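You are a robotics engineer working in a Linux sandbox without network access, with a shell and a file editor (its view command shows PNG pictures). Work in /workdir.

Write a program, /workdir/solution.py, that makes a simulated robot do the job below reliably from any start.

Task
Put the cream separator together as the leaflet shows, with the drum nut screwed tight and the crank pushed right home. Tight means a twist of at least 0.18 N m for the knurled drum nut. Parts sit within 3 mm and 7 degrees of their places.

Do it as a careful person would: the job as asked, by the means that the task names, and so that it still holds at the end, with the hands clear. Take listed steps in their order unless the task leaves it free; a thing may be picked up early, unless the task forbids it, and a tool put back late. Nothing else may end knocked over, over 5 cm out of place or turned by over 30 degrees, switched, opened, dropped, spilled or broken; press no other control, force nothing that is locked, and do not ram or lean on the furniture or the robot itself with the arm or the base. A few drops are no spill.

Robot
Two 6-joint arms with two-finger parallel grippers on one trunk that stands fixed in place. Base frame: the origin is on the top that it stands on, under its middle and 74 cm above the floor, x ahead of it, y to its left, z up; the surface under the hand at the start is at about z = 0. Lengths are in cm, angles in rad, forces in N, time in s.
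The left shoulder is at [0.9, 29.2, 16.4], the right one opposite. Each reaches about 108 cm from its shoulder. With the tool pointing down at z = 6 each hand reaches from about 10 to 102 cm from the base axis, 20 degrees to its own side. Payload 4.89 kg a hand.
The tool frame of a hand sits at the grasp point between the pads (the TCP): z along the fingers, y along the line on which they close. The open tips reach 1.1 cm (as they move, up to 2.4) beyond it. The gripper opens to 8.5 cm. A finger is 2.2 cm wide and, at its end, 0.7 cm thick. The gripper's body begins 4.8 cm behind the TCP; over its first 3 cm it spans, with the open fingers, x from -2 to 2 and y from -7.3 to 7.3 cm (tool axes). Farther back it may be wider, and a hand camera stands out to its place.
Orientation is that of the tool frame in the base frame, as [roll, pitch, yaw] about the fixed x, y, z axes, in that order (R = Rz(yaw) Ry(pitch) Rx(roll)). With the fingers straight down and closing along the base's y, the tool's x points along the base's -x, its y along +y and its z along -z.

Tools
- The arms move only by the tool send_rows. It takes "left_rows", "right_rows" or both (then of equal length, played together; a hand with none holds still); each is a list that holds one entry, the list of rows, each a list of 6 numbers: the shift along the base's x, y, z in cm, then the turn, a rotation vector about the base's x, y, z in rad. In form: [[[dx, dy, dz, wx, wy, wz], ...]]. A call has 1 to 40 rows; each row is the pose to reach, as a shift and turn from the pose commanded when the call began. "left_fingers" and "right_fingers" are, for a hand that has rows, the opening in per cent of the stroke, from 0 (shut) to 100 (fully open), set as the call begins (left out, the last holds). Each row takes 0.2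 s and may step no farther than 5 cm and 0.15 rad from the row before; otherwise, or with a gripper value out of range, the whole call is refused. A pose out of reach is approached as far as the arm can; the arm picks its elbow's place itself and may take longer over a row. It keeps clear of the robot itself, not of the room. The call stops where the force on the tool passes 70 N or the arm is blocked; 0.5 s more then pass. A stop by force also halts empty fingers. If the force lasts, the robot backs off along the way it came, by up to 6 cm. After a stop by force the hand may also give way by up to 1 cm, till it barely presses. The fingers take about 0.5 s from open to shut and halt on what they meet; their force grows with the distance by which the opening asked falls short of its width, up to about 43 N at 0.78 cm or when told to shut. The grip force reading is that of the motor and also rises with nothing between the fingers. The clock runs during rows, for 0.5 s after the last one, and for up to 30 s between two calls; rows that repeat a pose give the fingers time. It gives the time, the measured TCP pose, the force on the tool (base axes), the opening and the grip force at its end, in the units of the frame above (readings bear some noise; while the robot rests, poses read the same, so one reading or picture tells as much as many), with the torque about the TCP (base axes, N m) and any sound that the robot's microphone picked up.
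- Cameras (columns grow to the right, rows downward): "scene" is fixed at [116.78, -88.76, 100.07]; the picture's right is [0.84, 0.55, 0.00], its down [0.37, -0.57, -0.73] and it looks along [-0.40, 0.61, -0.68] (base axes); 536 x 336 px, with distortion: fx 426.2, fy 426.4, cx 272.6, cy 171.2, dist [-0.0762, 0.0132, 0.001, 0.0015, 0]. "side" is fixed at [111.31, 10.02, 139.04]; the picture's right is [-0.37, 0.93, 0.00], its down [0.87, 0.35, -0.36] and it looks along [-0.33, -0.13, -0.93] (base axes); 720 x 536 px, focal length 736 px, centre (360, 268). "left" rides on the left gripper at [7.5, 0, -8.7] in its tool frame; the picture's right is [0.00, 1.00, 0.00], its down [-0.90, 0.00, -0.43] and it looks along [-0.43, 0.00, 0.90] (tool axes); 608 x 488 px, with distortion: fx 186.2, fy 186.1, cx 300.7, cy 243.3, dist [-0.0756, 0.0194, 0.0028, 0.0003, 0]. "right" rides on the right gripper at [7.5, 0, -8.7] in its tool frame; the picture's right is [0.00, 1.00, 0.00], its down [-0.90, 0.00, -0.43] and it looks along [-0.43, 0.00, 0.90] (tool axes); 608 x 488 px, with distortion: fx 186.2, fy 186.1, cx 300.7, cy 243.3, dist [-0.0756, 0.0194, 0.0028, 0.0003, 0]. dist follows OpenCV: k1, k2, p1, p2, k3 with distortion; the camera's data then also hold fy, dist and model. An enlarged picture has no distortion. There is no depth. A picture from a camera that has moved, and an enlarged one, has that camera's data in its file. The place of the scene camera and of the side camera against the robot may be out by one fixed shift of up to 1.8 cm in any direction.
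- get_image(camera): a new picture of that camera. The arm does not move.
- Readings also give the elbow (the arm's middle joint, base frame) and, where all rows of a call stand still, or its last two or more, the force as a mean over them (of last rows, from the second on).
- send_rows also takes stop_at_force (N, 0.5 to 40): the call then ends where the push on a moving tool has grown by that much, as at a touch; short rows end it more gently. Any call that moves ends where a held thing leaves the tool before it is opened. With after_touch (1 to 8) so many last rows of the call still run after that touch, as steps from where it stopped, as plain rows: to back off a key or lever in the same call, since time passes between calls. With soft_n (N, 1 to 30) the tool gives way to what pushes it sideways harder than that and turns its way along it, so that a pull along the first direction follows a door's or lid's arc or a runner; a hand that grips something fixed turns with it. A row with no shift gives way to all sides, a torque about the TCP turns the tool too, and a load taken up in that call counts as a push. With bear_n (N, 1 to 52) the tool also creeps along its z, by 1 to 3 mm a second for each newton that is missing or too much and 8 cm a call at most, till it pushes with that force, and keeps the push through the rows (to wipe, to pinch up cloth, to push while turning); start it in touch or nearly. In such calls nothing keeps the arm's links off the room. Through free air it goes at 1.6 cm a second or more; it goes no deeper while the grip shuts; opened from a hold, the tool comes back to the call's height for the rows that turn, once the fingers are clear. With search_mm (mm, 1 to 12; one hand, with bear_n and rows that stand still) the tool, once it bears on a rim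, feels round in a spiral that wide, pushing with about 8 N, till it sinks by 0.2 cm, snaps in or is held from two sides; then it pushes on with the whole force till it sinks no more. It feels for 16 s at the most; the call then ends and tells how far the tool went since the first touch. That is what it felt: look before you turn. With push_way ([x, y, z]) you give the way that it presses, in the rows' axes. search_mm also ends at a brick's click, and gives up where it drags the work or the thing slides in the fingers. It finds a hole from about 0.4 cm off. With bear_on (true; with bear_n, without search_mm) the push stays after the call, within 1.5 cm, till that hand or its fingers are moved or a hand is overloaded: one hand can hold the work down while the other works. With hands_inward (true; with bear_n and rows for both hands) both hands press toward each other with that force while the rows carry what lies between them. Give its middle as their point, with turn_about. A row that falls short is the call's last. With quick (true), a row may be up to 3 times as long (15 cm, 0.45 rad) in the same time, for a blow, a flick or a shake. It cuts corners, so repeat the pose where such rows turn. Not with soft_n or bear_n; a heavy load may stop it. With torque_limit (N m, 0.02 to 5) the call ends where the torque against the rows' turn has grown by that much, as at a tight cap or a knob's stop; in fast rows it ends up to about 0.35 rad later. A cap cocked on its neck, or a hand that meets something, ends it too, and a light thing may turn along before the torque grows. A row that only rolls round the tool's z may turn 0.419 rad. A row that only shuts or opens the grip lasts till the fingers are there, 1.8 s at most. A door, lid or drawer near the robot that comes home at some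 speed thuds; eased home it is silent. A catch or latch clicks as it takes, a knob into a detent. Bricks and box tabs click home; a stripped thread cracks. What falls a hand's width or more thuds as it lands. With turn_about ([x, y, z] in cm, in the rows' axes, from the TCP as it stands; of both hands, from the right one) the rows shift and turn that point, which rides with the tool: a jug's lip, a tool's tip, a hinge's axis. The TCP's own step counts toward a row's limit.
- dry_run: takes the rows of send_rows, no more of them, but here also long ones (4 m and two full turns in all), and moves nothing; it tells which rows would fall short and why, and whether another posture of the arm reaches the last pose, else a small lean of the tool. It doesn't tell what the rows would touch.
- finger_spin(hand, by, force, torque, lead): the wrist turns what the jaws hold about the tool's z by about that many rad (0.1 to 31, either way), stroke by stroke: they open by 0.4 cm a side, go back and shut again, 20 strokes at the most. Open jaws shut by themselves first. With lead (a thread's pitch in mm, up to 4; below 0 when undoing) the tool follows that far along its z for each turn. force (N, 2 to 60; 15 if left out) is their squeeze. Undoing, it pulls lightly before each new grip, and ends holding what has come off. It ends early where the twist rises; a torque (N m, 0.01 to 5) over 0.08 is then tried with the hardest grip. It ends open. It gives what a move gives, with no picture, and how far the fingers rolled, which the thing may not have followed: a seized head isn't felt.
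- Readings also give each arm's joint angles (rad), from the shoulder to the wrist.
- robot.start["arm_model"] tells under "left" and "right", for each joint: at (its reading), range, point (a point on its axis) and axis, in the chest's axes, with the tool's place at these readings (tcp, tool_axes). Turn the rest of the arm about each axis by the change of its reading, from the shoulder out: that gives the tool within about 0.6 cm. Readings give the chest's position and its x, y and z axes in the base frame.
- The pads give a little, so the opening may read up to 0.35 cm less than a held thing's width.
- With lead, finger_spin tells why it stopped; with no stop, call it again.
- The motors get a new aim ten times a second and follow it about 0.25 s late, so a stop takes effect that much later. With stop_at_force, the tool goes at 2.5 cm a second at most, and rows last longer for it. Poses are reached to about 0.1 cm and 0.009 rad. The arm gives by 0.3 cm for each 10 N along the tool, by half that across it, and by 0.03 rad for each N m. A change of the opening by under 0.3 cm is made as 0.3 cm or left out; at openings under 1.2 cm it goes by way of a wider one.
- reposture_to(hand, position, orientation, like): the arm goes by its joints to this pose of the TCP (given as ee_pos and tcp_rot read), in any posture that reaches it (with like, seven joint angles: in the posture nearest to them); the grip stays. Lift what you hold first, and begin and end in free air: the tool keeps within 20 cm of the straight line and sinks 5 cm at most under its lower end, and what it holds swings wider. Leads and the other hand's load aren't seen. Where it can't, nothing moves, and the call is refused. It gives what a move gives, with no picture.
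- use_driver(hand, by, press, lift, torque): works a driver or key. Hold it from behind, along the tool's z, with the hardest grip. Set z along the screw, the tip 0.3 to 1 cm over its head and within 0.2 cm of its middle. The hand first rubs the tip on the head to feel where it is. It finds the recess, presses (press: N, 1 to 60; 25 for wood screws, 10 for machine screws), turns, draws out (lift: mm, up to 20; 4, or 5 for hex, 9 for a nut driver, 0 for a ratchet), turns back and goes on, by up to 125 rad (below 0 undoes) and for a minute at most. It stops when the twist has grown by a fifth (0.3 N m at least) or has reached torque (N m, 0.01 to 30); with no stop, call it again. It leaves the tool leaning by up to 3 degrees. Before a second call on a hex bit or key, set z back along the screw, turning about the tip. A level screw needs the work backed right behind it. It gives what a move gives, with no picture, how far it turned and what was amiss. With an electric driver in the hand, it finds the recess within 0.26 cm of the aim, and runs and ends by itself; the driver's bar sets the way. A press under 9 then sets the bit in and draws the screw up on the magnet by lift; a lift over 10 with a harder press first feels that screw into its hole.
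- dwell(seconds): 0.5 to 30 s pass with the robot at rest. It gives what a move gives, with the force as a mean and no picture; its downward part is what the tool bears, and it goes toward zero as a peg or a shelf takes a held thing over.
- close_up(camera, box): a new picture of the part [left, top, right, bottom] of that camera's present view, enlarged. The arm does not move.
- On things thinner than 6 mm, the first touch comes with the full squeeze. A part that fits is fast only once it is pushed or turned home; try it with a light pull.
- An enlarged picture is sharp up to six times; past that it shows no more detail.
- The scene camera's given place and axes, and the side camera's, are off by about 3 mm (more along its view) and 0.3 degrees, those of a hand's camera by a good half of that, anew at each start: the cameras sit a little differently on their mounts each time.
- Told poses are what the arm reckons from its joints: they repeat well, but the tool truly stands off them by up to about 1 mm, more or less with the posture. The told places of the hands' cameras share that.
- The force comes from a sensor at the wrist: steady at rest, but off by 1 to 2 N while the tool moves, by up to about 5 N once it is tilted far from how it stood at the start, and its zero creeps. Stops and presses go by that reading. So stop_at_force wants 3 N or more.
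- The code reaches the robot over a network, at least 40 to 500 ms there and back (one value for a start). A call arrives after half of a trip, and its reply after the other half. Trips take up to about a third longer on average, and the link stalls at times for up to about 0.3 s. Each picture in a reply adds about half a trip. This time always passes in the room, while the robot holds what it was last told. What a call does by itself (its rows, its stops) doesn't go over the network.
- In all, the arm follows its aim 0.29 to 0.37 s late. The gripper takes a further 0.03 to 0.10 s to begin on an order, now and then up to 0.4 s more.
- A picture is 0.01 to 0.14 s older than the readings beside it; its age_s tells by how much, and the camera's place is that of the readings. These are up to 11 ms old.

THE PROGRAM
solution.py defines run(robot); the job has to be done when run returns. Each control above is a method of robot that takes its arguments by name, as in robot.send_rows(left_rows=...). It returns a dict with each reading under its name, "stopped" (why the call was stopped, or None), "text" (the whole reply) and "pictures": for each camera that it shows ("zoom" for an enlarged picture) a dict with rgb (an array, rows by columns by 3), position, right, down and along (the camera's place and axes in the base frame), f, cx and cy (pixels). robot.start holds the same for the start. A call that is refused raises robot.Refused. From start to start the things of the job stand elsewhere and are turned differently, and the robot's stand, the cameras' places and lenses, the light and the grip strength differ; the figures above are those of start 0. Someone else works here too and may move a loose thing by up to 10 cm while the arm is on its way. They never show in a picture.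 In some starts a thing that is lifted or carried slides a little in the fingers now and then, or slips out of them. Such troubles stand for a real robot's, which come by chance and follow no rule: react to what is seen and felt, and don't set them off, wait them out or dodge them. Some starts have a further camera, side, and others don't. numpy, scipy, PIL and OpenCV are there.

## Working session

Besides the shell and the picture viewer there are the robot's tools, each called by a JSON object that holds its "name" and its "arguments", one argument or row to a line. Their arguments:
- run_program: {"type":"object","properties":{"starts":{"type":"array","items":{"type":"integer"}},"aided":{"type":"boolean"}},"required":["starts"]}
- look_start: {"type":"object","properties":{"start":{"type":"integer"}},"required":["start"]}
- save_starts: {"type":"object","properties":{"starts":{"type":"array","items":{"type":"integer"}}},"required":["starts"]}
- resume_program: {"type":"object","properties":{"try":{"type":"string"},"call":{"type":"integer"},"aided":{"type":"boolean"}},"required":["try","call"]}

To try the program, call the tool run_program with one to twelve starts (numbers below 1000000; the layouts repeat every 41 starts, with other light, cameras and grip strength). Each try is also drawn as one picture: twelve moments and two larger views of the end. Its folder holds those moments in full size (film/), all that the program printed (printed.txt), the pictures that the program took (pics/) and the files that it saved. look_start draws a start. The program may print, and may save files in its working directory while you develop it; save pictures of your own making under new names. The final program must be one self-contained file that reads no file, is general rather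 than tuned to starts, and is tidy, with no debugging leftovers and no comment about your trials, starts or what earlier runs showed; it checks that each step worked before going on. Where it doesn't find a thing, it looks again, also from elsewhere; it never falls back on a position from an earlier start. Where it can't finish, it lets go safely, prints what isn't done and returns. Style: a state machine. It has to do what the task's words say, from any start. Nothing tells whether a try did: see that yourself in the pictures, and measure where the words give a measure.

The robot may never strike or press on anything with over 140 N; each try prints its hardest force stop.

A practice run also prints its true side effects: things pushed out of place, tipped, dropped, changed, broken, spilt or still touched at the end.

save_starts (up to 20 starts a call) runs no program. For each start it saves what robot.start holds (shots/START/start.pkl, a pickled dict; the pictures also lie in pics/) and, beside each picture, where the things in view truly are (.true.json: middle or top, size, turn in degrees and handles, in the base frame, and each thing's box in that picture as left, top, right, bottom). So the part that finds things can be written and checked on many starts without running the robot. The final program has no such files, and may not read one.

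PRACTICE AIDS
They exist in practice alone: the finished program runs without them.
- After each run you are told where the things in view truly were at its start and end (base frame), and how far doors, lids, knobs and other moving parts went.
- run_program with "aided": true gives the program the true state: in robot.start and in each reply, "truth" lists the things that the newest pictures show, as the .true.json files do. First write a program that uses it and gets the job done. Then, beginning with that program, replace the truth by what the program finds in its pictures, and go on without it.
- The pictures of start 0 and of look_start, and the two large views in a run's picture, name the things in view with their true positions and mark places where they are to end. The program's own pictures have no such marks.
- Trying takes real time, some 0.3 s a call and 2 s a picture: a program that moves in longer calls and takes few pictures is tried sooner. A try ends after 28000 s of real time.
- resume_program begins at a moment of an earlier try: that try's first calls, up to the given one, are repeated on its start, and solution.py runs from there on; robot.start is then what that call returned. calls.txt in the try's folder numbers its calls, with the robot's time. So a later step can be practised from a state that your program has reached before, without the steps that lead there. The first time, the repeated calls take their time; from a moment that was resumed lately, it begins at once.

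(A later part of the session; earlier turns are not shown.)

```bash
cd /workdir/dev; cat a_geom.py b_parts.py
```

```text
"""Puts the cream separator together as its leaflet shows.

Lengths are in cm, angles in rad, forces in N, all in the robot's base frame.
"""
import copy
import enum
import functools
import itertools

import cv2
import numpy as np
from scipy.spatial import ConvexHull, cKDTree
from scipy.spatial.transform import Rotation

# ---------------------------------------------------------------- geometry

X, Y, Z = np.eye(3)
DOWN = np.diag([-1.0, 1.0, -1.0])  # the tool's axes with the fingers straight down


def unit(v):
    v = np.asarray(v, float)
    return v / np.maximum(np.linalg.norm(v, axis=-1, keepdims=True), 1e-12)


def wrap(angle, period=2 * np.pi):
    return (angle + period / 2) % period - period / 2


def heading(v):
    return float(np.arctan2(v[1], v[0]))


def level(angle):
    """The level unit vector with this heading."""
    return np.array([np.cos(angle), np.sin(angle), 0.0])


def turn(rotvec):
    return cv2.Rodrigues(np.asarray(rotvec, float).reshape(3, 1))[0]


def rotvec_of(R):
    return Rotation.from_matrix(R).as_rotvec()


def swing(a, b):
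    """The smallest turn that takes direction a to direction b."""
    a, b = unit(a), unit(b)
    axis = np.cross(a, b)
    if np.linalg.norm(axis) < 1e-9:
        axis = np.cross(a, X if abs(a[0]) < 0.9 else Y)
    return turn(unit(axis) * np.arctan2(np.linalg.norm(np.cross(a, b)), a @ b))


class Pose:
    """A rigid placement: position p and axes R."""

    def __init__(self, p=(0, 0, 0), R=np.eye(3)):
        self.p, self.R = np.array(p, float), np.array(R, float)

    def __matmul__(self, other):
        return Pose(self.p + self.R @ other.p, self.R @ other.R)

    def __call__(self, points):
        return np.asarray(points, float) @ self.R.T + self.p

    def inv(self):
        return Pose(-self.R.T @ self.p, self.R.T)

    def shifted(self, d):
        return Pose(self.p + d, self.R)

    def turned(self, R, about=None):
        about = self.p if about is None else np.asarray(about, float)
        return Pose(about + R @ (self.p - about), R @ self.R)

    def toward(self, other, share):
        return Pose(self.p + share * (other.p - self.p), turn(share * rotvec_of(other.R @ self.R.T)) @ self.R)

    @property
    def axis(self):
        return self.R[:, 2]

    @property
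    def yaw(self):
        return heading(self.R[:, 0])

    @property
    def tilt(self):
        return float(np.arccos(np.clip(self.R[2, 2], -1, 1)))


def upright(p, yaw=0.0):
    return Pose(p, turn(Z * yaw))


# ------------------------------------------------------------------ shapes

class Lathe:
    """A turned body. Its outline (r, z) runs with the material on its left."""

    def __init__(self, outline, place=None, plain=()):
        self.outline = o = np.array(outline, float)
        self.place = place or Pose()
        self.a, self.b = o[:-1], o[1:]
        d = unit(self.b - self.a)
        self.normal = np.c_[d[:, 1], -d[:, 0]]
        closed = np.allclose(o[0], o[-1])
        self.rims = []
        for i in range(len(o) - closed):
            before = self.normal[i - 1] if i or closed else self.normal[0]
            after = self.normal[min(i, len(d) - 1)]
            if o[i, 0] > 0 and i not in plain:
                self.rims.append((*o[i], *unit(before + after)))

    def edges(self, eye, step):
        """Points, directions and outward normals of the rims and of the contours seen from eye."""
        found = []
        for r, z, nr, nz in self.rims:
            n = int(np.clip(2 * np.pi * r / step, 16, 72))
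            t = (np.arange(n) + 0.5) * 2 * np.pi / n
            c, s, one = np.cos(t), np.sin(t), np.ones(n)
            found.append(np.c_[r * c, r * s, z * one, -s, c, 0 * one, nr * c, nr * s, nz * one])
        far, side = np.hypot(eye[0], eye[1]), heading(eye)
        for a, b, (nr, nz) in zip(self.a, self.b, self.normal):
            length = np.linalg.norm(b - a)
            cosine = (nr * a[0] + nz * (a[1] - eye[2])) / (nr * far) if nr > 0.05 and far > 1e-6 else 2
            if abs(cosine) < 1 and length > step * 0.6:
                n = int(np.clip(length / step, 1, 24))
                r, z = (a + (b - a) * ((np.arange(n) + 0.5) / n)[:, None]).T
                dr, dz = (b - a) / length
                for t in side + np.arccos(cosine) * np.array([-1, 1]):
                    c, s = np.cos(t), np.sin(t)
                    found.append(np.c_[r * c, r * s, z, np.tile([dr * c, dr * s, dz, nr * c, nr * s, nz], (n, 1))])
        return np.vstack(found) if found else np.zeros((0, 9))

    def hides(self, points, eye):
        """Whether this body lies between each point and the eye."""
        p, d = points[:, :, None], (eye - points)[:, :, None]
        (r0, z0), (r1, z1) = self.a.T, self.b.T
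        flat = np.abs(z1 - z0) < 1e-6
        with np.errstate(all="ignore"):
            t = (z0 - p[:, 2]) / d[:, 2]
            r = np.hypot(p[:, 0] + t * d[:, 0], p[:, 1] + t * d[:, 1])
            hit = flat & (t > 0) & (t < 1) & ((r - r0) * (r - r1) <= 0)
            k = (r1 - r0) / np.where(flat, 1, z1 - z0)
            m, n = r0 + k * (p[:, 2] - z0), k * d[:, 2]
            A = d[:, 0] ** 2 + d[:, 1] ** 2 - n * n
            B = p[:, 0] * d[:, 0] + p[:, 1] * d[:, 1] - m * n
            root = np.sqrt(B * B - A * (p[:, 0] ** 2 + p[:, 1] ** 2 - m * m))
            for t in ((-B - root) / A, (-B + root) / A):
                z = p[:, 2] + t * d[:, 2]
                hit |= ~flat & (t > 0) & (t < 1) & ((z - z0) * (z - z1) <= 0)
        return hit.any(axis=1)

    def distance(self, points):
        """From each point to the body's surface."""
        q = np.c_[np.hypot(points[:, 0], points[:, 1]), points[:, 2]][:, None]
        d = self.b - self.a
        share = np.clip(((q - self.a) * d).sum(2) / (d * d).sum(1), 0, 1)
        return np.linalg.norm(q - self.a - share[:, :, None] * d, axis=2).min(axis=1)

    def skin(self, step):
        """Points spread over the surface."""
        found = []
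        for a, b in zip(self.a, self.b):
            for r, z in np.linspace(a, b, int(np.linalg.norm(b - a) / step) + 2)[:-1]:
                t = np.linspace(0, 2 * np.pi, max(int(2 * np.pi * r / step), 6), endpoint=False)
                found.append(np.c_[r * np.cos(t), r * np.sin(t), np.full(len(t), z)])
        return np.vstack(found)


class Block:
    """A box between two corners. trim shortens the edges where the real corners are rounded."""

    def __init__(self, low, high, place=None, trim=0.0):
        self.low, self.high = np.minimum(low, high).astype(float), np.maximum(low, high).astype(float)
        self.place, self.trim = place or Pose(), trim

    def edges(self, eye, step):
        found = [np.zeros((0, 9))]
        for k in range(3):
            i, j = (k + 1) % 3, (k + 2) % 3
            length = self.high[k] - self.low[k] - 2 * self.trim
            if length <= 0:
                continue
            n = int(np.clip(length / step, 2, 30))
            for si, sj in ((-1, -1), (-1, 1), (1, -1), (1, 1)):
                e = np.zeros((n, 9))
                e[:, k] = self.low[k] + self.trim + length * (np.arange(n) + 0.5) / n
                e[:, i] = self.high[i] if si > 0 else self.low[i]
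                e[:, j] = self.high[j] if sj > 0 else self.low[j]
                e[:, [3 + k, 6 + i, 6 + j]] = 1, si * 0.7, sj * 0.7
                found.append(e)
        return np.vstack(found)

    def hides(self, points, eye):
        with np.errstate(all="ignore"):
            t0, t1 = (self.low - points) / (eye - points), (self.high - points) / (eye - points)
        near, far = np.minimum(t0, t1).max(axis=1), np.maximum(t0, t1).min(axis=1)
        return (near < far) & (far > 0) & (near < 1)

    def distance(self, points):
        return np.linalg.norm(np.maximum(np.maximum(self.low - points, points - self.high), 0), axis=1)

    def skin(self, step):
        axes = [np.linspace(a, b, int((b - a) / step) + 2) for a, b in zip(self.low, self.high)]
        points = np.stack(np.meshgrid(*axes), -1).reshape(-1, 3)
        return points[((points == self.low) | (points == self.high)).any(axis=1)]


class Shape:
    """A rigid thing made of lathes and blocks."""

    def __init__(self, *pieces):
        self.pieces = pieces
        self.points = np.vstack([piece.place(piece.skin(0.5)) for piece in pieces])
        self.hull = self.points[ConvexHull(self.points).vertices]
        self.middle = (self.points.min(axis=0) + self.points.max(axis=0)) / 2
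        self.radius = float(np.linalg.norm(self.points - self.middle, axis=1).max())

    def joined(self, other, pose):
        """This shape with another fixed to it at pose."""
        pieces = [copy.copy(piece) for piece in other.pieces]
        for piece in pieces:
            piece.place = pose @ piece.place
        return Shape(*self.pieces, *pieces)

    def hides(self, pose, points, eye):
        hidden = np.zeros(len(points), bool)
        sight, gap = unit(eye - points), pose(self.middle) - points
        near = np.linalg.norm(np.cross(gap, sight), axis=1) < self.radius + 0.1
        for piece in self.pieces if near.any() else ():
            back = (pose @ piece.place).inv()
            hidden[near] |= piece.hides(back(points[near]), back(eye))
        return hidden

    def distance(self, pose, points):
        return np.min([piece.distance((pose @ piece.place).inv()(points)) for piece in self.pieces], axis=0)

    def edges(self, pose, eye, step, others=()):
        """Points and directions (in the thing's frame) of the edges that an eye sees."""
        points, ways, lifted = [], [], []
        for piece in self.pieces:
            e = piece.edges((pose @ piece.place).inv()(eye), step)
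            points.append(piece.place(e[:, :3]))
            ways.append(e[:, 3:6] @ piece.place.R.T)
            lifted.append(pose(piece.place(e[:, :3] + 0.012 * e[:, 6:])))
        points, ways, lifted = np.vstack(points), np.vstack(ways), np.vstack(lifted)
        seen = ~self.hides(pose, lifted, eye)
        for shape, where in others:
            seen[seen] = ~shape.hides(where, lifted[seen], eye)
        return points[seen], ways[seen]


# ------------------------------------------------------------------- parts
# A part's origin is the middle of its underside, z its axis.

ALONG_X = turn(Y * np.pi / 2)


def rod(a, b, radius):
    a, b = np.array(a, float), np.array(b, float)
    length = np.linalg.norm(b - a)
    return Lathe([(0, 0), (radius, 0), (radius, length), (0, length)], Pose(a, swing(Z, b - a)), plain=(1, 2))


def link(a, b, width, thickness):
    """A flat bar between two points (y, z) of the gripper."""
    a, b = np.r_[0, a], np.r_[0, b]
    return Block((-width / 2, -thickness / 2, -0.5), (width / 2, thickness / 2, np.linalg.norm(b - a) + 0.5),
                 Pose(a, turn(-X * np.arctan2(b[1] - a[1], b[2] - a[2]))))


def tip_reach(opening):
    """How far the finger tips stand beyond the TCP."""
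    return -3.3 + float(np.sqrt(5.72 ** 2 - (opening / 2 - 0.6) ** 2))


@functools.lru_cache(maxsize=None)
def gripper_shape(opening):
    half, tip, shut = opening / 2, tip_reach(opening), 1 - opening / 8.5
    pieces = [Block((-2, -3.7, -8), (2, 3.7, -6)), Block((-2, -2.2, -6), (2, 2.2, -4.8)),
              Block((-4.5, -2, -12.5), (-2, 2, -8.3)), Block((3, -1.6, -12.5), (9.8, 1.6, -9.2)),
              Lathe([(0, -19), (4, -19), (4, -13), (3.8, -7.5), (0, -7.5)])]
    for s in (-1, 1):
        pieces += [Block((-1.1, s * half, tip - 3.75), (1.1, s * (half + 0.7), tip)),
                   Block((-0.8, s * (half + 0.7), tip - 4.4), (0.8, s * (half + 1.35), tip - 0.6)),
                   link((s * (half + 0.75), tip - 4.45), (s * (half + 2.55), tip - 5.1), 2.7, 1.1),
                   link((s * 1.32, -7.75), (s * (half + 0.75), tip - 4.45), 3.8, 1.1),
                   link((s * (half + 2.55), tip - 5.1), (s * (6.3 - 0.75 * shut), -8.7 + 2.4 * shut), 2.2, 1.2)]
    return Shape(*pieces)


def gripper(opening):
    return gripper_shape(round(float(np.clip(opening, 0, 8.5)), 1))


SEAT_LEVEL = 5.4  # of the stand's steel plate
SHAFT_LEVEL = 7.5  # of the crank shaft
SHAFT_END = 10.9

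STAND = Shape(
    Lathe([(4.6, 1.4), (4.6, 5.0), (4.65, 5.0), (4.65, SEAT_LEVEL), (3.98, SEAT_LEVEL), (3.98, 6.3), (3.82, 6.5),
           (3.68, 6.5), (3.68, SEAT_LEVEL), (0, SEAT_LEVEL)], plain=(0, 1)),
    Block((-0.5, -0.5, SEAT_LEVEL), (0.5, 0.5, 6.7)),
    Block((8.6, -0.5, SHAFT_LEVEL - 0.5), (SHAFT_END, 0.5, SHAFT_LEVEL + 0.5)),
    Lathe([(0, 5.6), (2.8, 5.9), (2.8, 8.4), (0, 8.8)], Pose((0, 0, SHAFT_LEVEL), ALONG_X)),
    Block((5.75, -1.77, 1.4), (8.45, 1.77, 5.4)),
    Block((-6.4, -6.2, 0.2), (8.8, 6.2, 1.35), trim=1.8))
DRUM = Shape(
    Lathe([(0, 1.5), (3.1, 1.5), (3.1, 1.8), (2.47, 1.8), (2.47, 2.02), (2.3, 2.2), (0.6, 2.2), (0.6, 9.62),
           (0.48, 9.8), (0, 9.8)]),
    Block((-1.27, -1.27, 0), (1.27, 1.27, 1.5)))
SEAL = Shape(Lathe([(2.54, 0), (3.05, 0), (3.05, 0.4), (2.54, 0.4), (2.54, 0)]))
DISTRIBUTOR = Shape(Lathe([(0.76, 0), (2.15, 0), (2.15, 0.08), (0.97, 1.2), (0.85, 1.2), (0.85, 4.5), (0.77, 4.6),
                           (0.64, 4.6), (0.64, 0.12), (0.76, 0)]))
DISC = Shape(Lathe([(2.36, 0), (2.6, 0), (1.3, 1.28), (1.3, 1.42), (1.14, 1.61), (0.915, 1.61), (0.915, 1.22),
                    (1.22, 1.22), (2.36, 0)]))
BRASS_CONE = Shape(Lathe([(2.36, 0), (2.6, 0), (1.31, 1.27), (1.31, 1.42), (1.0, 1.42), (1.0, 2.2), (0.66, 2.2),
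                          (0.66, 1.25), (1.22, 1.25), (2.36, 0)]))
HOOD = Shape(Lathe([(2.83, 0), (3, 0), (3, 4), (1.5, 5.5), (1.5, 6.3), (0.65, 6.3), (0.65, 6.15), (2.73, 3.9),
                    (2.73, 0.15), (2.83, 0)], plain=(7,)))
NUT = Shape(Lathe([(0.63, 0), (1.5, 0), (1.5, 1.0), (1.45, 1.1), (0.63, 1.1), (0.63, 0)], plain=(2,)))
STEEL_SPOUT = Shape(
    Lathe([(4.11, 0), (4.3, 0), (4.3, 5), (3.95, 5), (3.95, 5.6), (3.79, 5.8), (3.65, 5.8), (3.65, 5), (4.01, 4.7),
           (4.01, 0.15), (4.11, 0)], plain=(8,)),
    rod((4.2, 0, 3.5), (9.15, 0, 2.95), 0.65), rod((9.15, 0, 2.95), (10, 0, 2), 0.65))
CREAM_SPOUT = Shape(
    Lathe([(4.11, 0), (4.3, 0), (4.3, 3.55), (2.42, 4.85), (2.42, 5.92), (2.18, 5.92), (2.06, 5.77), (2.06, 4.85),
           (4.01, 3.45), (4.01, 0.15), (4.11, 0)], plain=(8,)),
    rod((4.2, 0, 2.6), (9.15, 0, 2.05), 0.68), rod((9.15, 0, 2.05), (10.1, 0, 1), 0.68))
CHAMBER = Shape(Lathe([(0, 0), (1.85, 0), (2.03, 0.3), (2.03, 0.7), (2.9, 0.7), (2.9, 3.18), (2.78, 3.3), (2.6, 3.3),
                       (2.6, 1), (0, 1)], plain=(2,)))
FLOAT = Shape(Lathe([(0, 0), (2.05, 0), (2.2, 0.15), (2.2, 0.82), (2.05, 1.02), (0.6, 1.02), (0.6, 1.9), (0.5, 2),
                     (0, 2)]))
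TANK = Shape(Lathe([(0, 0.8), (3.05, 0.8), (3.11, 0), (3.35, 0), (3.35, 0.8), (6.28, 2.73), (6.7, 6.2), (6.83, 6.4),
                    (6.67, 6.6), (6.5, 6.35), (6.08, 2.78), (3.08, 1), (0.9, 1), (0.9, 2.6), (0.62, 2.6), (0.62, 1),
                    (0, 1)], plain=(6, 8)))
STOPPER = Shape(Lathe([(0, 0), (0.33, 0), (0.5, 0.3), (0.5, 6.3)]), Block((-1.7, -0.57, 6.3), (1.7, 0.57, 7.5), trim=0.15))
# The crank's origin is the mouth of its socket; x runs out along the shaft, z from the handle to the hub.
CRANK = Shape(Block((0, -1, -1), (2.4, 1, 1)), Block((1.5, -0.55, -5.85), (2.4, 0.55, -1), trim=0.15),
              Lathe([(0, 0), (0.7, 0), (1, 0.45), (1, 3.75), (0.7, 4.2), (0, 4.2)], Pose((2.4, 0, -5), ALONG_X), plain=(2, 3)))
PEG = [(0.95, 0.8), (0.95, 2.9), (0.72, 2.9), (0.72, 3.3), (0, 3.3)]
PEDESTAL = Shape(Lathe([(2.64, 0.8), (2.64, 1.7), (2.08, 1.7), (2.08, 2.1), (0, 2.1)]))  # the seal's, at the tray's origin
HOLDER = np.array([8.4, 8.4, 0.8])  # the foot of the stopper's holder
TRAY = Shape(
    Block((-4.25, -12.65, 0), (29.45, 21.05, 0.8)), Block((-0.42, -8.82, 0.8), (0.42, -7.98, 1.7)),
    Block(HOLDER - [1.12, 1.12, 0], HOLDER + [1.12, 1.12, 1.6]),
    *[Lathe(PEG, Pose((x, y, 0))) for x in (16.8, 25.2) for y in (-8.4, 0, 8.4, 16.8)])
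MAT = Shape(Block((-16.85, -12.45, 0), (16.85, 12.45, 0.8)))
LEAFLET = Shape(Block((-0.3, -21, 0.2), (0, 21, 30.2), Pose(R=turn(-Y * np.pi / 6))))
```

```bash
cd /workdir/dev; cat b_table.py
```

```text
class Grip:
    """A way to hold a part: the point between the pads, and the part's width there.

    The fingers close along the x of frame (the part's own, if left out), turned about its z by one of spins, and
    lean about that line to either side by one of leans. bites tell where on the pads the point may lie: how far
    from their middle line and from their ends. gap is the room left on each side when they are open, ask the
    opening that is asked to hold the part. The hand comes and goes along its fingers, unless the grip is plumb.
    """

    def __init__(self, point, width, bites, leans=(0,), spins=range(0, 180, 15), gap=0.5, ask=0.0, cost=0.0,
                 frame=Pose(), plumb=False):
        self.point, self.width, self.frame, self.plumb = np.array(point, float), width, frame, plumb
        self.bites = sorted({(side * aside, deep) for aside, deep in bites for side in (-1, 1)})
        self.leans, self.spins = np.radians(np.union1d(leans, np.negative(leans))), np.radians(spins)
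        self.open, self.ask, self.cost = min(width + 2 * gap, 8.5), ask, cost

    def way_out(self, tool):
        return Z if self.plumb else -tool.axis

    def holds(self):
        """Each pose of the tool in the part's frame, with what it costs."""
        found = []
        for spin, lean, flip, (aside, deep) in itertools.product(self.spins, self.leans, (1, -1), self.bites):
            R = turn(Z * spin) @ turn(X * lean) @ np.c_[flip * Y, flip * X, -Z]
            tool = Pose(turn(Z * spin) @ self.point - R @ [aside, 0, tip_reach(self.width) - deep], R)
            found.append((self.cost + abs(lean) + 0.4 * abs(aside), self.frame @ tool))
        return found


class Part:
    """A kind of thing: its shape and colour, how it is wont to rest, and its grips.

    tilts are its turns about its own x as it is found, rests the turns in which to put it down, best first. period
    is the turn about its axis that leaves it looking the same (0 for a turned part). A thing with a round core is
    found by that core first.
    """

    def __init__(self, name, shape, colour="plain", grips=(), count=1, tilts=(0,), rests=(np.eye(3),), period=0.0,
                 cored=False):
        self.name, self.shape, self.colour, self.grips, self.count = name, shape, colour, grips, count
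        self.tilts, self.rests, self.period = np.radians(tilts), rests, period
        self.core = Shape(shape.pieces[0]) if cored else None


FULL = 2 * np.pi
SLANTS = (15, 30, 45, 55, 65, 80, 95, 110)
LYING = turn(X * np.pi / 2)
ON_SOCKET = turn(-Y * np.arctan2(4.85, 1.5))  # the crank stands on its socket's mouth and its arm's end
CORNERS = [(0, 0.8), (0.55, 0.55), (0.8, 0.3)]

stand = Part("stand", STAND, "any", period=FULL, cored=True)
tray = Part("tray", TRAY, period=FULL)
mat = Part("mat", MAT, period=np.pi)
leaflet = Part("leaflet", LEAFLET, period=FULL)
pedestal = Part("pedestal", PEDESTAL)
FIXTURES = [tray, mat, leaflet, pedestal]

drum = Part("drum bottom", DRUM, tilts=(0, 40, 107), grips=[
    Grip((0, 0, 8.3), 1.2, [(0, 1.5)]), Grip((0, 0, 5.5), 1.2, CORNERS[:2], SLANTS, cost=0.5)])
seal = Part("seal", SEAL, "red", grips=[
    Grip((2.85, 0, 0.06), 0.5, [(1.1, 0)], (45,), range(0, 360, 15), gap=0.175, plumb=True)])
SEAL_ACROSS = Grip((0, 0, 0.2), 6.0, [(0, 0.2)], ask=5.9)
distributor = Part("distributor", DISTRIBUTOR, grips=[
    Grip((0, 0, 3.8), 1.7, [(0, 0.8)]), Grip((0, 0, 3.0), 1.7, CORNERS, SLANTS, cost=0.5)])
disc = Part("cone disc", DISC, count=7, grips=[
    Grip((0, 0, 1.35), 2.6, [(0, 0.4)], ask=2.2),
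    Grip((0, 0, 0), 5.2, CORNERS, SLANTS + (125,), ask=4.8, cost=2)])
brass_cone = Part("brass cone", BRASS_CONE, "brass", grips=[
    Grip((0, 0, 1.85), 2.0, [(0, 0.35)]),
    Grip((0, 0, 0), 5.2, CORNERS, SLANTS + (125,), ask=4.8, cost=2)])
hood = Part("hood", HOOD, grips=[
    Grip((0, 0, 5.9), 3.0, [(0, 0.35)]), Grip((0, 0, 3.0), 6.0, [(0, 0.8)], (0,) + SLANTS, cost=1)])
nut = Part("drum nut", NUT, "brass", grips=[Grip((0, 0, 0.6), 2.9, [(0, 0.35)])])
steel_spout = Part("steel spout", STEEL_SPOUT, period=FULL, cored=True, grips=[Grip((0, 0, 5.35), 7.9, [(0, 0.25)])])
cream_spout = Part("cream spout", CREAM_SPOUT, period=FULL, cored=True, grips=[Grip((0, 0, 5.45), 4.85, [(0, 0.5)])])
chamber = Part("float chamber", CHAMBER, grips=[Grip((0, 0, 2.4), 5.8, [(0, 0.8)], (0,) + SLANTS)])
milk_float = Part("float", FLOAT, grips=[
    Grip((0, 0, 1.55), 1.2, [(0, 0.38)], gap=0.3),
    Grip((0, 0, 0.5), 4.4, CORNERS, SLANTS + (125,), cost=2)])
tank = Part("tank", TANK, grips=[Grip((0, 0, 2.0), 1.8, [(0, 0.7)])])
stopper = Part("stopper", STOPPER, "dark", tilts=(90,), rests=[LYING], period=np.pi, grips=[
    Grip((0, 0, 6.9), 3.4, [(0, 0.45), (0.75, 0.35), (0.8, 0.25)], (0,) + SLANTS, (0,), gap=0.4),
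    *[Grip((0, 0, z), 1.0, [(0, 0.35), (0.8, 0.25)], SLANTS, (0,), gap=0.4, cost=0.5) for z in (2.5, 3.5, 4.5)],
    Grip((0, 0, 6.9), 1.14, [(0, 0.5)], spins=(90,), cost=0.3)])
crank = Part("crank", CRANK, "red", tilts=(90, -90), rests=[ON_SOCKET, LYING, LYING.T], period=FULL, grips=[
    Grip((1.4, 0, 0), 2.0, [(0, 0.7)], (20, 30, 40, 50, 60), (90,)),
    *[Grip((0, 0, z), 2.0, CORNERS[:2], range(30, 155, 15), (0,), frame=Pose((2.4, 0, -5), ALONG_X)) for z in (2.0, 3.0)],
    Grip((1.2, 0, 0), 2.4, CORNERS[:2], range(45, 140, 15), (0,), cost=1)])
PARTS = [drum, seal, distributor, disc, brass_cone, hood, nut, steel_spout, cream_spout, chamber, milk_float, tank,
         stopper, crank]


class Step:
    """One step of the leaflet: where a part sits in the stand's frame, and how it gets there.

    It comes along way from a distance of travel, takes hold at a distance of mouth and is let go at a distance of
    drop. It is then pressed with press, and the wrist must be free to turn clockwise by sweep.
    """

    def __init__(self, part, place, travel, mouth, yaw=0.0, way=Z, drop=0.0, press=0.0, sweep=0.0):
        self.part, self.seat = part, upright(place, np.radians(yaw))
        self.travel, self.mouth, self.way, self.drop, self.press, self.sweep = travel, mouth, way, drop, press, sweep


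SHAFT_TOP = 15.6  # of the seated drum bottom


def over_shaft(part, height, **how):
    return Step(part, Z * height, SHAFT_TOP + 0.7 - height, SHAFT_TOP - height, **how)


STEPS = [
    Step(drum, Z * 5.8, 1.8, 0.9, sweep=2.0),
    over_shaft(seal, 7.6, drop=0.4),
    over_shaft(distributor, 8.0),
    *[over_shaft(disc, 8.1 + 0.5 * k) for k in range(disc.count)],
    over_shaft(brass_cone, 11.6),
    over_shaft(hood, 8.0, press=10),
    over_shaft(nut, 14.35, drop=0.9, sweep=4.0),
    Step(steel_spout, Z * SEAT_LEVEL, 11.0, 1.1, yaw=195, press=12),
    Step(cream_spout, Z * 10.4, 6.0, 0.8, yaw=280, press=12),
    Step(chamber, Z * 15.6, 1.6, 0.7, press=10),
    Step(milk_float, Z * 16.6, 3.0, 2.3),
    Step(tank, Z * 18.1, 1.8, 0.8, press=10),
    Step(stopper, Z * 19.1, 2.6, 1.6, press=5),
    Step(crank, (8.8, 0, SHAFT_LEVEL), 3.0, 2.1, way=X, drop=1.2)]
```

```bash
cd /workdir/dev; cat c_vis.py f_find.py
```

```text
# ------------------------------------------------------------------ vision

class View:
    """An enlarged picture (these have no distortion) and the place of its camera."""

    def __init__(self, picture, correction=None, known=None):
        self.rgb = np.ascontiguousarray(picture["rgb"])
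        right, along = unit(picture["right"]), unit(picture["along"])
        right = unit(right - along * (right @ along))
        self.camera = Pose(picture["position"], np.c_[right, np.cross(along, right), along])
        if correction is not None:
            self.camera = self.camera @ correction
        self.f, self.centre = float(picture["f"]), np.array([picture["cx"], picture["cy"]], float) - PIXEL_MIDDLE
        self.size = np.array(self.rgb.shape[1::-1])
        self.known = np.ones(self.rgb.shape[:2], bool) if known is None else known
        self.blinds = []  # shapes and poses that hide a part of the picture
        self.tone = cv2.GaussianBlur(np.sqrt(self.rgb.astype(np.float32) + 8), (0, 0), 0.8)
        slope = np.linalg.norm(self.tone[::4, 2::4] - self.tone[::4, :-2:4], axis=2) / 2
        self.grain = float(np.quantile(slope[self.known[::4, 2::4]], 0.4)) + 0.02

    @property
    def eye(self):
        return self.camera.p

    def project(self, points):
        q = (np.asarray(points, float) - self.camera.p) @ self.camera.R
        return self.centre + self.f * q[..., :2] / np.maximum(q[..., 2:], 1e-3)

    def rays(self, pixels):
        q = (np.asarray(pixels, float) - self.centre) / self.f
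        return np.concatenate([q, np.ones_like(q[..., :1])], -1) @ self.camera.R.T

    def on_plane(self, pixels, height):
        rays = self.rays(pixels)
        return self.eye + rays * (height - self.eye[2]) / rays[..., 2:]

    def scale(self, point):
        """Pixels to the cm at this point."""
        return self.f / max((point - self.eye) @ self.camera.axis, 1.0)

    def shows(self, pixels, margin=3):
        inside = ((pixels >= margin) & (pixels <= self.size - 1 - margin)).all(axis=-1)
        column, row = np.clip(pixels, 0, self.size - 1).astype(int).T
        return inside & self.known[row, column]

    def sample(self, image, pixels):
        pixels = np.asarray(pixels, np.float32)
        flat = pixels.reshape(len(pixels), -1, 2)
        values = cv2.remap(image, flat, None, cv2.INTER_LINEAR, borderMode=cv2.BORDER_REPLICATE)
        return values.reshape(pixels.shape[:-1] + image.shape[2:])

    def edge_profiles(self, pixels, normals, reach):
        """How clear an edge is (0 to 1) at each whole step of -reach..reach pixels along the normals."""
        along = normals[:, ::-1] * [1, -1]
        grid = (pixels[:, None, None] + np.arange(-reach - 2, reach + 3)[:, None, None] * normals[:, None, None]
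                + np.array([-2.0, 0.0, 2.0])[:, None] * along[:, None, None])
        tone = self.sample(self.tone, grid)
        mean = tone.mean(axis=2)
        across = np.linalg.norm(mean[:, 2:] - mean[:, :-2], axis=2) / 2
        lengthwise = np.linalg.norm(tone[:, 1:-1, 2] - tone[:, 1:-1, 0], axis=2) / 4
        before, here, after = across[:, :-2], across[:, 1:-1], across[:, 2:]
        peak = (here > before) & (here >= after)
        offset = np.arange(-reach, reach + 1) + 0.5 * (after - before) / np.maximum(2 * here - before - after, 1e-6) * peak
        strength = np.maximum(here - 1.5 * lengthwise[:, 1:-1] - self.grain, 0)
        return offset, peak * strength / (strength + 2.5 * self.grain)


PIXEL_MIDDLE = 0.5


class Fit:
    """A shape's pose, with the share of its edges that the pictures confirm."""

    def __init__(self, pose, support=0.0, count=0):
        self.pose, self.support, self.count = pose, support, count


def seen_edges(shape, pose, view, others):
    return shape.edges(pose, view.eye, max(6.0 / view.scale(pose(shape.middle)), 0.12), [*view.blinds, *others])


def edge_terms(shape, pose, view, blur, model):
    """Pairs a shape's edges with the picture's: world points, pixel normals, offsets, weights and matches."""
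    scale = view.scale(pose(shape.middle))
    points, ways = model
    world = pose(points)
    pixels = view.project(world)
    normals = unit(view.project(world + 0.01 * ways @ pose.R.T) - pixels)[:, ::-1] * [1, -1]
    inside = view.shows(pixels)
    if inside.sum() < 4:
        return None
    world, pixels, normals = world[inside], pixels[inside], normals[inside]
    sigma = max(blur * scale, 0.9)
    offset, clear = view.edge_profiles(pixels, normals, int(np.ceil(2.5 * sigma)))
    like = clear * np.exp(-0.5 * (offset / sigma) ** 2)
    total = like.sum(axis=1)
    return world, normals, (like * offset).sum(axis=1) / (total + 1e-9), total / (total + 0.25) / sigma ** 2, like.max(axis=1)


def pixel_slopes(view, world, normals):
    """How far each point's image moves along its normal for a shift of the point."""
    q = (world - view.eye) @ view.camera.R
    slopes = np.c_[normals, -(normals * q[:, :2]).sum(axis=1) / q[:, 2]] * (view.f / q[:, 2:])
    return slopes @ view.camera.R.T


def fit_shape(shape, pose, views, free, others=(), blurs=(0.2, 0.1, 0.05, 0.025), frame=np.eye(3)):
    """Moves a shape till its edges lie on those of the pictures.

    free gives how far the pose is in doubt: three shifts and three turns in the axes of frame.
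    """
    start, free = pose, np.asarray(free, float)
    support, count = 0.0, 0
    for blur in blurs:
        models = [seen_edges(shape, pose, view, others) for view in views]
        for _ in range(6):
            drift = np.r_[(pose.p - start.p) @ frame, rotvec_of(pose.R @ start.R.T) @ frame] / np.maximum(free, 1e-9)
            H, g, likes = np.eye(6), -drift * (free > 0), [np.zeros(0)]
            for view, model in zip(views, models):
                terms = edge_terms(shape, pose, view, blur, model)
                if terms:
                    world, normals, offset, weight, like = terms
                    slopes = pixel_slopes(view, world, normals)
                    J = np.c_[slopes @ frame, np.cross(world - pose.p, slopes) @ frame] * free
                    H, g = H + 0.25 * (J.T * weight) @ J, g + 0.25 * J.T @ (weight * offset)
                    likes.append(like)
            step = 1.4 * np.linalg.solve(H, g) * free
            pose = pose.shifted(frame @ step[:3]).turned(turn(frame @ step[3:]))
            likes = np.concatenate(likes)
            support, count = float(likes.mean()) if len(likes) else 0.0, len(likes)
            if np.linalg.norm(step[:3]) + shape.radius * np.linalg.norm(step[3:]) < 0.04 * blur:
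                break
    return Fit(pose, support, count)


def calibrate(shape, pose, views):
    """Finds how a hand's camera truly sits on its mount, from views of one thing that stands level."""
    free = np.array([0.5, 0.5, 0.03, 0, 0, 0.05, 0.2, 0.2, 0.3, 0.004, 0.004, 0.004])
    told, total, correction = [view.camera for view in views], np.zeros(12), Pose()
    for blur in np.repeat([0.25, 0.15, 0.08, 0.04, 0.025], 4):
        H, g = np.eye(12), -total
        for view in views:
            terms = edge_terms(shape, pose, view, blur, seen_edges(shape, pose, view, ()))
            if terms:
                world, normals, offset, weight, _ = terms
                slopes, R = pixel_slopes(view, world, normals), view.camera.R
                J = np.c_[slopes, np.cross(world - pose.p, slopes), -slopes @ R, -np.cross(world - view.eye, slopes) @ R]
                H, g = H + 0.02 * ((J * free).T * weight) @ (J * free), g + 0.02 * (J * free).T @ (weight * offset)
        step = np.linalg.solve(H, g)
        total, step = total + step, step * free
        pose, correction = pose.shifted(step[:3]).turned(turn(step[3:6])), correction @ Pose(step[6:9], turn(step[9:]))
        for view, camera in zip(views, told):
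            view.camera = camera @ correction
    return pose, correction



# ----------------------------------------------------------------- finding

CELL = 0.28  # the step of the search over the bench
BINS = 12  # edge directions told apart
LEVELS = (0.0, 0.8, 1.7)  # of the bench, the tray and the pegs' shoulders


class TopView(View):
    """Pictures taken from one place, joined into one that looks straight down."""

    def __init__(self, views, scale=14.0):
        eye = views[0].eye
        corners = np.vstack([view.on_plane(view.size * [[0, 0], [0, 1], [1, 0], [1, 1]], 0) for view in views])
        low, high = np.maximum(corners.min(axis=0), eye - 42), np.minimum(corners.max(axis=0), eye + 42)
        size = ((high - low)[1::-1] * scale).astype(int)
        grid = np.stack(np.meshgrid(np.arange(size[0]), np.arange(size[1])), -1)
        ground = np.concatenate([low[:2] + grid[..., ::-1] / scale, np.zeros(grid.shape[:2] + (1,))], -1)
        total, weights = np.zeros(grid.shape[:2] + (3,), np.float32), np.zeros(grid.shape[:2], np.float32)
        for view in views:
            pixels = view.project(ground).astype(np.float32)
            weight = np.clip(np.minimum(pixels, view.size - 1 - pixels).min(axis=2), 0, 30).astype(np.float32) ** 2
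            total += weight[..., None] * cv2.remap(view.rgb, pixels, None, cv2.INTER_CUBIC, borderMode=cv2.BORDER_REPLICATE)
            weights += weight
        rgb = (total / np.maximum(weights, 1e-6)[..., None]).astype(np.uint8)
        cx, cy = (eye - low)[1::-1] * scale + PIXEL_MIDDLE
        super().__init__(dict(rgb=rgb, position=eye, right=Y, along=-Z, f=scale * eye[2], cx=cx, cy=cy), known=weights > 9)
        self.blinds = views[0].blinds

    def evidence(self):
        """For each direction, how clear the nearest edge is (0 to 254); 255 where the picture shows nothing."""
        gx, gy = (cv2.Sobel(self.tone, cv2.CV_32F, *order, scale=1 / 8) for order in ((1, 0), (0, 1)))
        xx, yy, xy = (gx * gx).sum(2), (gy * gy).sum(2), (gx * gy).sum(2)
        angle, size = 0.5 * np.arctan2(2 * xy, xx - yy), np.sqrt(np.hypot(xx - yy, 2 * xy))
        grid = np.stack(np.meshgrid(np.arange(self.size[0]), np.arange(self.size[1])), -1)
        across = np.stack([np.cos(angle), np.sin(angle)], -1)
        peak = (size >= self.sample(size, grid + across)) & (size >= self.sample(size, grid - across))
        strength = np.maximum(size - 1.5 * self.grain, 0) * peak
        clear = strength / (strength + 3 * self.grain)
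        blind = cv2.erode(np.pad(self.known[1:-1, 1:-1], 1).astype(np.uint8), np.ones((9, 9))) == 0
        maps = []
        for k in range(BINS):
            aligned = clear * np.exp(-0.5 * (wrap(angle - k * np.pi / BINS, np.pi) / 0.22) ** 2)
            spread = cv2.blur(cv2.dilate(aligned.astype(np.float32), np.ones((5, 5))), (3, 3))
            maps.append(np.where(blind, 255, spread * 254).astype(np.uint8))
        return np.array(maps)

    def without(self, things):
        """This picture, less what these things cover; for the leaflet that takes in its easel."""
        rest, known = copy.copy(self), self.known.astype(np.uint8)
        for thing in things:
            solids = [thing.pose(piece.place(piece.skin(1.0))) for piece in thing.shape.pieces]
            if thing.part is leaflet:
                solids = [np.vstack([solids[0] * [1, 1, top] + 1.5 * side * Y for top in (0, 1) for side in (-1, 1)])]
            for solid in solids:
                cv2.fillConvexPoly(known, cv2.convexHull(self.project(solid).astype(np.int32)), 0)
        rest.known = known > 0
        rest.__dict__.pop("evidence", None)
        return rest

    def scores(self, shape, pose, xs, ys):
        """How well the shape's edges show with it shifted to each x and y; NaN where too much of it is out of view."""
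        pose = Pose([xs.mean(), ys.mean(), pose.p[2]], pose.R)
        points, ways = shape.edges(pose, self.eye, max(shape.radius / 14, 0.3))
        keep = np.linspace(0, len(points) - 1, min(len(points), 160 if shape.radius > 15 else 90)).astype(int)
        world, ways = pose(points[keep]), ways[keep] @ pose.R.T
        along = self.project(world + 0.01 * ways) - self.project(world)
        bins = np.round(np.arctan2(-along[:, 0], along[:, 1]) * BINS / np.pi).astype(int) % BINS
        gain = self.f / (self.eye[2] - world[:, 2:])
        rows = self.centre[1] + gain * (world[:, :1] + xs - pose.p[0] - self.eye[0])
        columns = self.centre[0] + gain * (world[:, 1:2] + ys - pose.p[1] - self.eye[1])
        rows = np.clip(rows + 0.5, 0, self.size[1] - 1).astype(np.int32) + (bins[:, None] * self.size[1]).astype(np.int32)
        columns = np.clip(columns + 0.5, 0, self.size[0] - 1).astype(np.int32)
        values = self.evidence.take((rows * np.int32(self.size[0]))[:, :, None] + columns[:, None, :])
        blind = (values == 255).sum(axis=0, dtype=np.int32)
        total, count = values.sum(axis=0, dtype=np.int32) - 255 * blind, len(keep) - blind
        return np.where(count > (0.3 if shape.radius > 15 else 0.55) * len(keep), total / 254 / (count + 0.1 * blind + 1e-9), np.nan)


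def resting(shape, R, level=0.0):
    """The pose with these axes whose lowest point is at this level."""
    return Pose(Z * (level - (shape.hull @ R[2]).min()), R)


def rests(part, thorough):
    """The turns in which to look for a part."""
    if part in FIXTURES:
        return [turn(Z * yaw) for yaw in np.radians(np.arange(-40, 41, 2) if thorough else np.arange(-6, 7, 1.5))]
    tilts = part.tilts
    if thorough and part not in (stand, stopper):
        tilts = np.union1d(tilts, np.radians([0, 22, 45, 68, 90, 112, 135, 158, 180]))
    found = []
    for tilt in tilts:
        lying = abs(np.sin(tilt)) > 0.1
        period = FULL if lying else 0 if part.core else part.period
        reach = np.linalg.norm(((part.shape.hull - part.shape.middle) @ turn(X * tilt).T)[:, :2], axis=1).max()
        count = int(np.clip(period * reach / 0.6, 1, 36))
        found += [turn(Z * period * k / count) @ turn(X * tilt) for k in range(count)]
    return found


def scan(part, views, area, thorough):
    """The likeliest poses of a part in an area (two corners), best first."""
    shape, peaks = part.core or part.shape, []
    xs, ys = (np.arange(low, high, CELL) for low, high in zip(*area))
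    tiles = [(i, j) for i in np.array_split(np.arange(len(xs)), len(xs) // 90 + 1)
             for j in np.array_split(np.arange(len(ys)), len(ys) // 90 + 1)]
    levels = LEVELS[:1 if part in FIXTURES or part is stand else 3 if part in (seal, disc, brass_cone) or thorough else 2]
    for R in rests(part, thorough):
        pose, maps = resting(shape, R, np.mean(levels)), []
        for view in views:
            maps.append(np.full((len(xs), len(ys)), np.nan, np.float32))
            for i, j in tiles:
                maps[-1][np.ix_(i, j)] = view.scores(shape, pose, xs[i], ys[j])
        middle = pose(shape.middle)
        for level in levels:
            shifted, rise = [], level - np.mean(levels)
            for view, scores in zip(views, maps):
                gain = rise / (view.eye[2] - middle[2] - rise)
                shift = gain * (np.array([xs[0], ys[0]]) + middle[:2] - view.eye[:2]) / CELL
                warp = np.array([[1 + gain, 0, shift[1]], [0, 1 + gain, shift[0]]])
                shifted.append(cv2.warpAffine(scores, warp, scores.shape[::-1], borderValue=np.nan,
                                              flags=cv2.INTER_NEAREST | cv2.WARP_INVERSE_MAP))
            joint = np.nansum(shifted, axis=0) / (np.isfinite(shifted).sum(axis=0) + 0.15).astype(np.float32)
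            i, j = np.nonzero((joint >= cv2.dilate(joint, np.ones((7, 7)))) & (joint > 0.15))
            for k in np.argsort(-joint[i, j])[:3 * part.count + 4]:
                peaks.append((joint[i[k], j[k]], pose.shifted([xs[i[k]], ys[j[k]], rise])))
    found = []
    for score, pose in sorted(peaks, key=lambda peak: -peak[0]):
        if all(np.linalg.norm((pose(shape.middle) - other(shape.middle))[:2]) > 1.2 or (pose.axis @ other.axis) < 0.8
               or (part.period and not part.core and abs(pose.R[:, 0] @ other.R[:, 0]) < 0.8) for other in found):
            found.append(pose)
            if len(found) >= 2 * part.count + 8:
                break
    return found


def colour_fits(part, pose, views):
    """Whether the pictures show the part's colour where it would stand."""
    samples, usual = [], np.median([np.median(view.rgb[::8, ::8].max(axis=2)[view.known[::8, ::8]]) for view in views])
    for view in views:
        points = pose(part.shape.points[::max(len(part.shape.points) // 250, 1)])
        seen = ~part.shape.hides(pose, points + 0.05 * unit(view.eye - points), view.eye)
        pixels = view.project(points[seen] * 0.9 + 0.1 * pose(part.shape.middle))
        pixels = pixels[view.shows(pixels)]
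        if len(pixels):
            samples.append(view.sample(view.rgb, pixels).reshape(-1, 3))
    if not samples:
        return False
    r, g, b = np.vstack(samples).T + 6.0
    red, yellow = np.median((r - g) / r), np.median((g - b) / g)
    plain, shade = red < 0.3 and yellow < 0.36, np.quantile(r, 0.3) / usual
    colour_fits.last = red, yellow, shade
    return {"plain": plain, "dark": plain and shade < 0.8, "brass": yellow > 0.4, "red": red > 0.3 and red > yellow,
            "any": True}[part.colour]


class Thing:
    """One thing on the bench."""

    def __init__(self, part, pose, support=1.0):
        self.part, self.shape, self.pose, self.support = part, part.shape, pose, support

    @property
    def middle(self):
        return self.pose(self.shape.middle)

    @property
    def points(self):
        return self.pose(self.shape.points)

    @property
    def bottom(self):
        return float(self.pose(self.shape.hull)[:, 2].min())

    @property
    def top(self):
        return float(self.pose(self.shape.hull)[:, 2].max())

    def footprint(self):
        return set(map(tuple, np.floor(self.points[:, :2] / 0.7).astype(int).tolist()))


def best_turn(part, pose, views):
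    """The pose turned about its axis to where the part's edges show best."""
    turned = [pose @ Pose(R=turn(Z * yaw)) for yaw in np.arange(0, part.period, 0.1)]
    return max(turned, key=lambda p: np.nansum([view.scores(part.shape, p, p.p[:1], p.p[1:2]) for view in views]))


def refine(part, pose, views, free=(0.4, 0.4, 0.4, 0.15, 0.15, 0.15)):
    """Fits a pose that the scan has found."""
    if part.core:
        pose = best_turn(part, fit_shape(part.core, pose, views, (0.4, 0.4, 0.1, 0, 0, 0), blurs=(0.25, 0.12)).pose, views)
    if part in FIXTURES or part is stand:
        pose, free = Pose(pose.p * [1, 1, 0], pose.R), (0.4, 0.4, 0.03, 0, 0, 0.03)
    fit = fit_shape(part.shape, pose, views, free, blurs=(0.3, 0.15, 0.07))
    return Thing(part, fit.pose, fit.support)


def candidates(wanted, views, area, taken, thorough):
    """What in an area may be one of the wanted things (one entry for each)."""
    found = []
    for part in dict.fromkeys(wanted):
        poses = [pose for pose in scan(part, views, area, thorough) if colour_fits(part, pose, views)]
        found += [refine(part, pose, views) for pose in poses[:2 * wanted.count(part) + 3 + 5 * thorough]]
    for holder in [thing.pose(HOLDER) for thing in taken if thing.part is tray and stopper in wanted]:
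        if (area[0] < holder[:2]).all() and (holder[:2] < area[1]).all():
            pose = best_turn(stopper, Pose(holder), views)
            found.append(refine(stopper, pose, views, (0.2, 0.2, 0.02, 0.02, 0.02, 0.15)))
    return found


def best_of(things, wanted, taken, support):
    """The best-supported of these things that are wanted and leave room for each other and for those taken."""
    wanted, chosen = list(wanted), []
    covered = [thing.footprint() for thing in taken if thing.part not in FIXTURES]
    for thing in sorted(things, key=lambda thing: -thing.support):
        ground = thing.footprint()
        if (thing.part in wanted and thing.support > support and -0.8 < thing.bottom < 4
                and all(len(ground & other) < 0.45 * min(len(ground), len(other)) for other in covered)):
            wanted.remove(thing.part)
            chosen.append(thing)
            covered += [] if thing.part in FIXTURES else [ground]
    return chosen


def find(wanted, sights, taken=(), rounds=((False, 0.5), (False, 0.33), (True, 0.33))):
    """Looks for the wanted things in sights (pairs of views and an area), each round in what is still unexplained."""
    wanted, found = list(wanted), []
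    for thorough, support in rounds:
        known = [thing for thing in [*taken, *found] if thing.part not in (tray, mat, pedestal)]
        seen = [thing for views, area in sights if wanted
                for thing in candidates(wanted, [view.without(known) for view in views], area, taken, thorough)]
        for thing in best_of(seen, wanted, known, support):
            wanted.remove(thing.part)
            found.append(thing)
    return found
```

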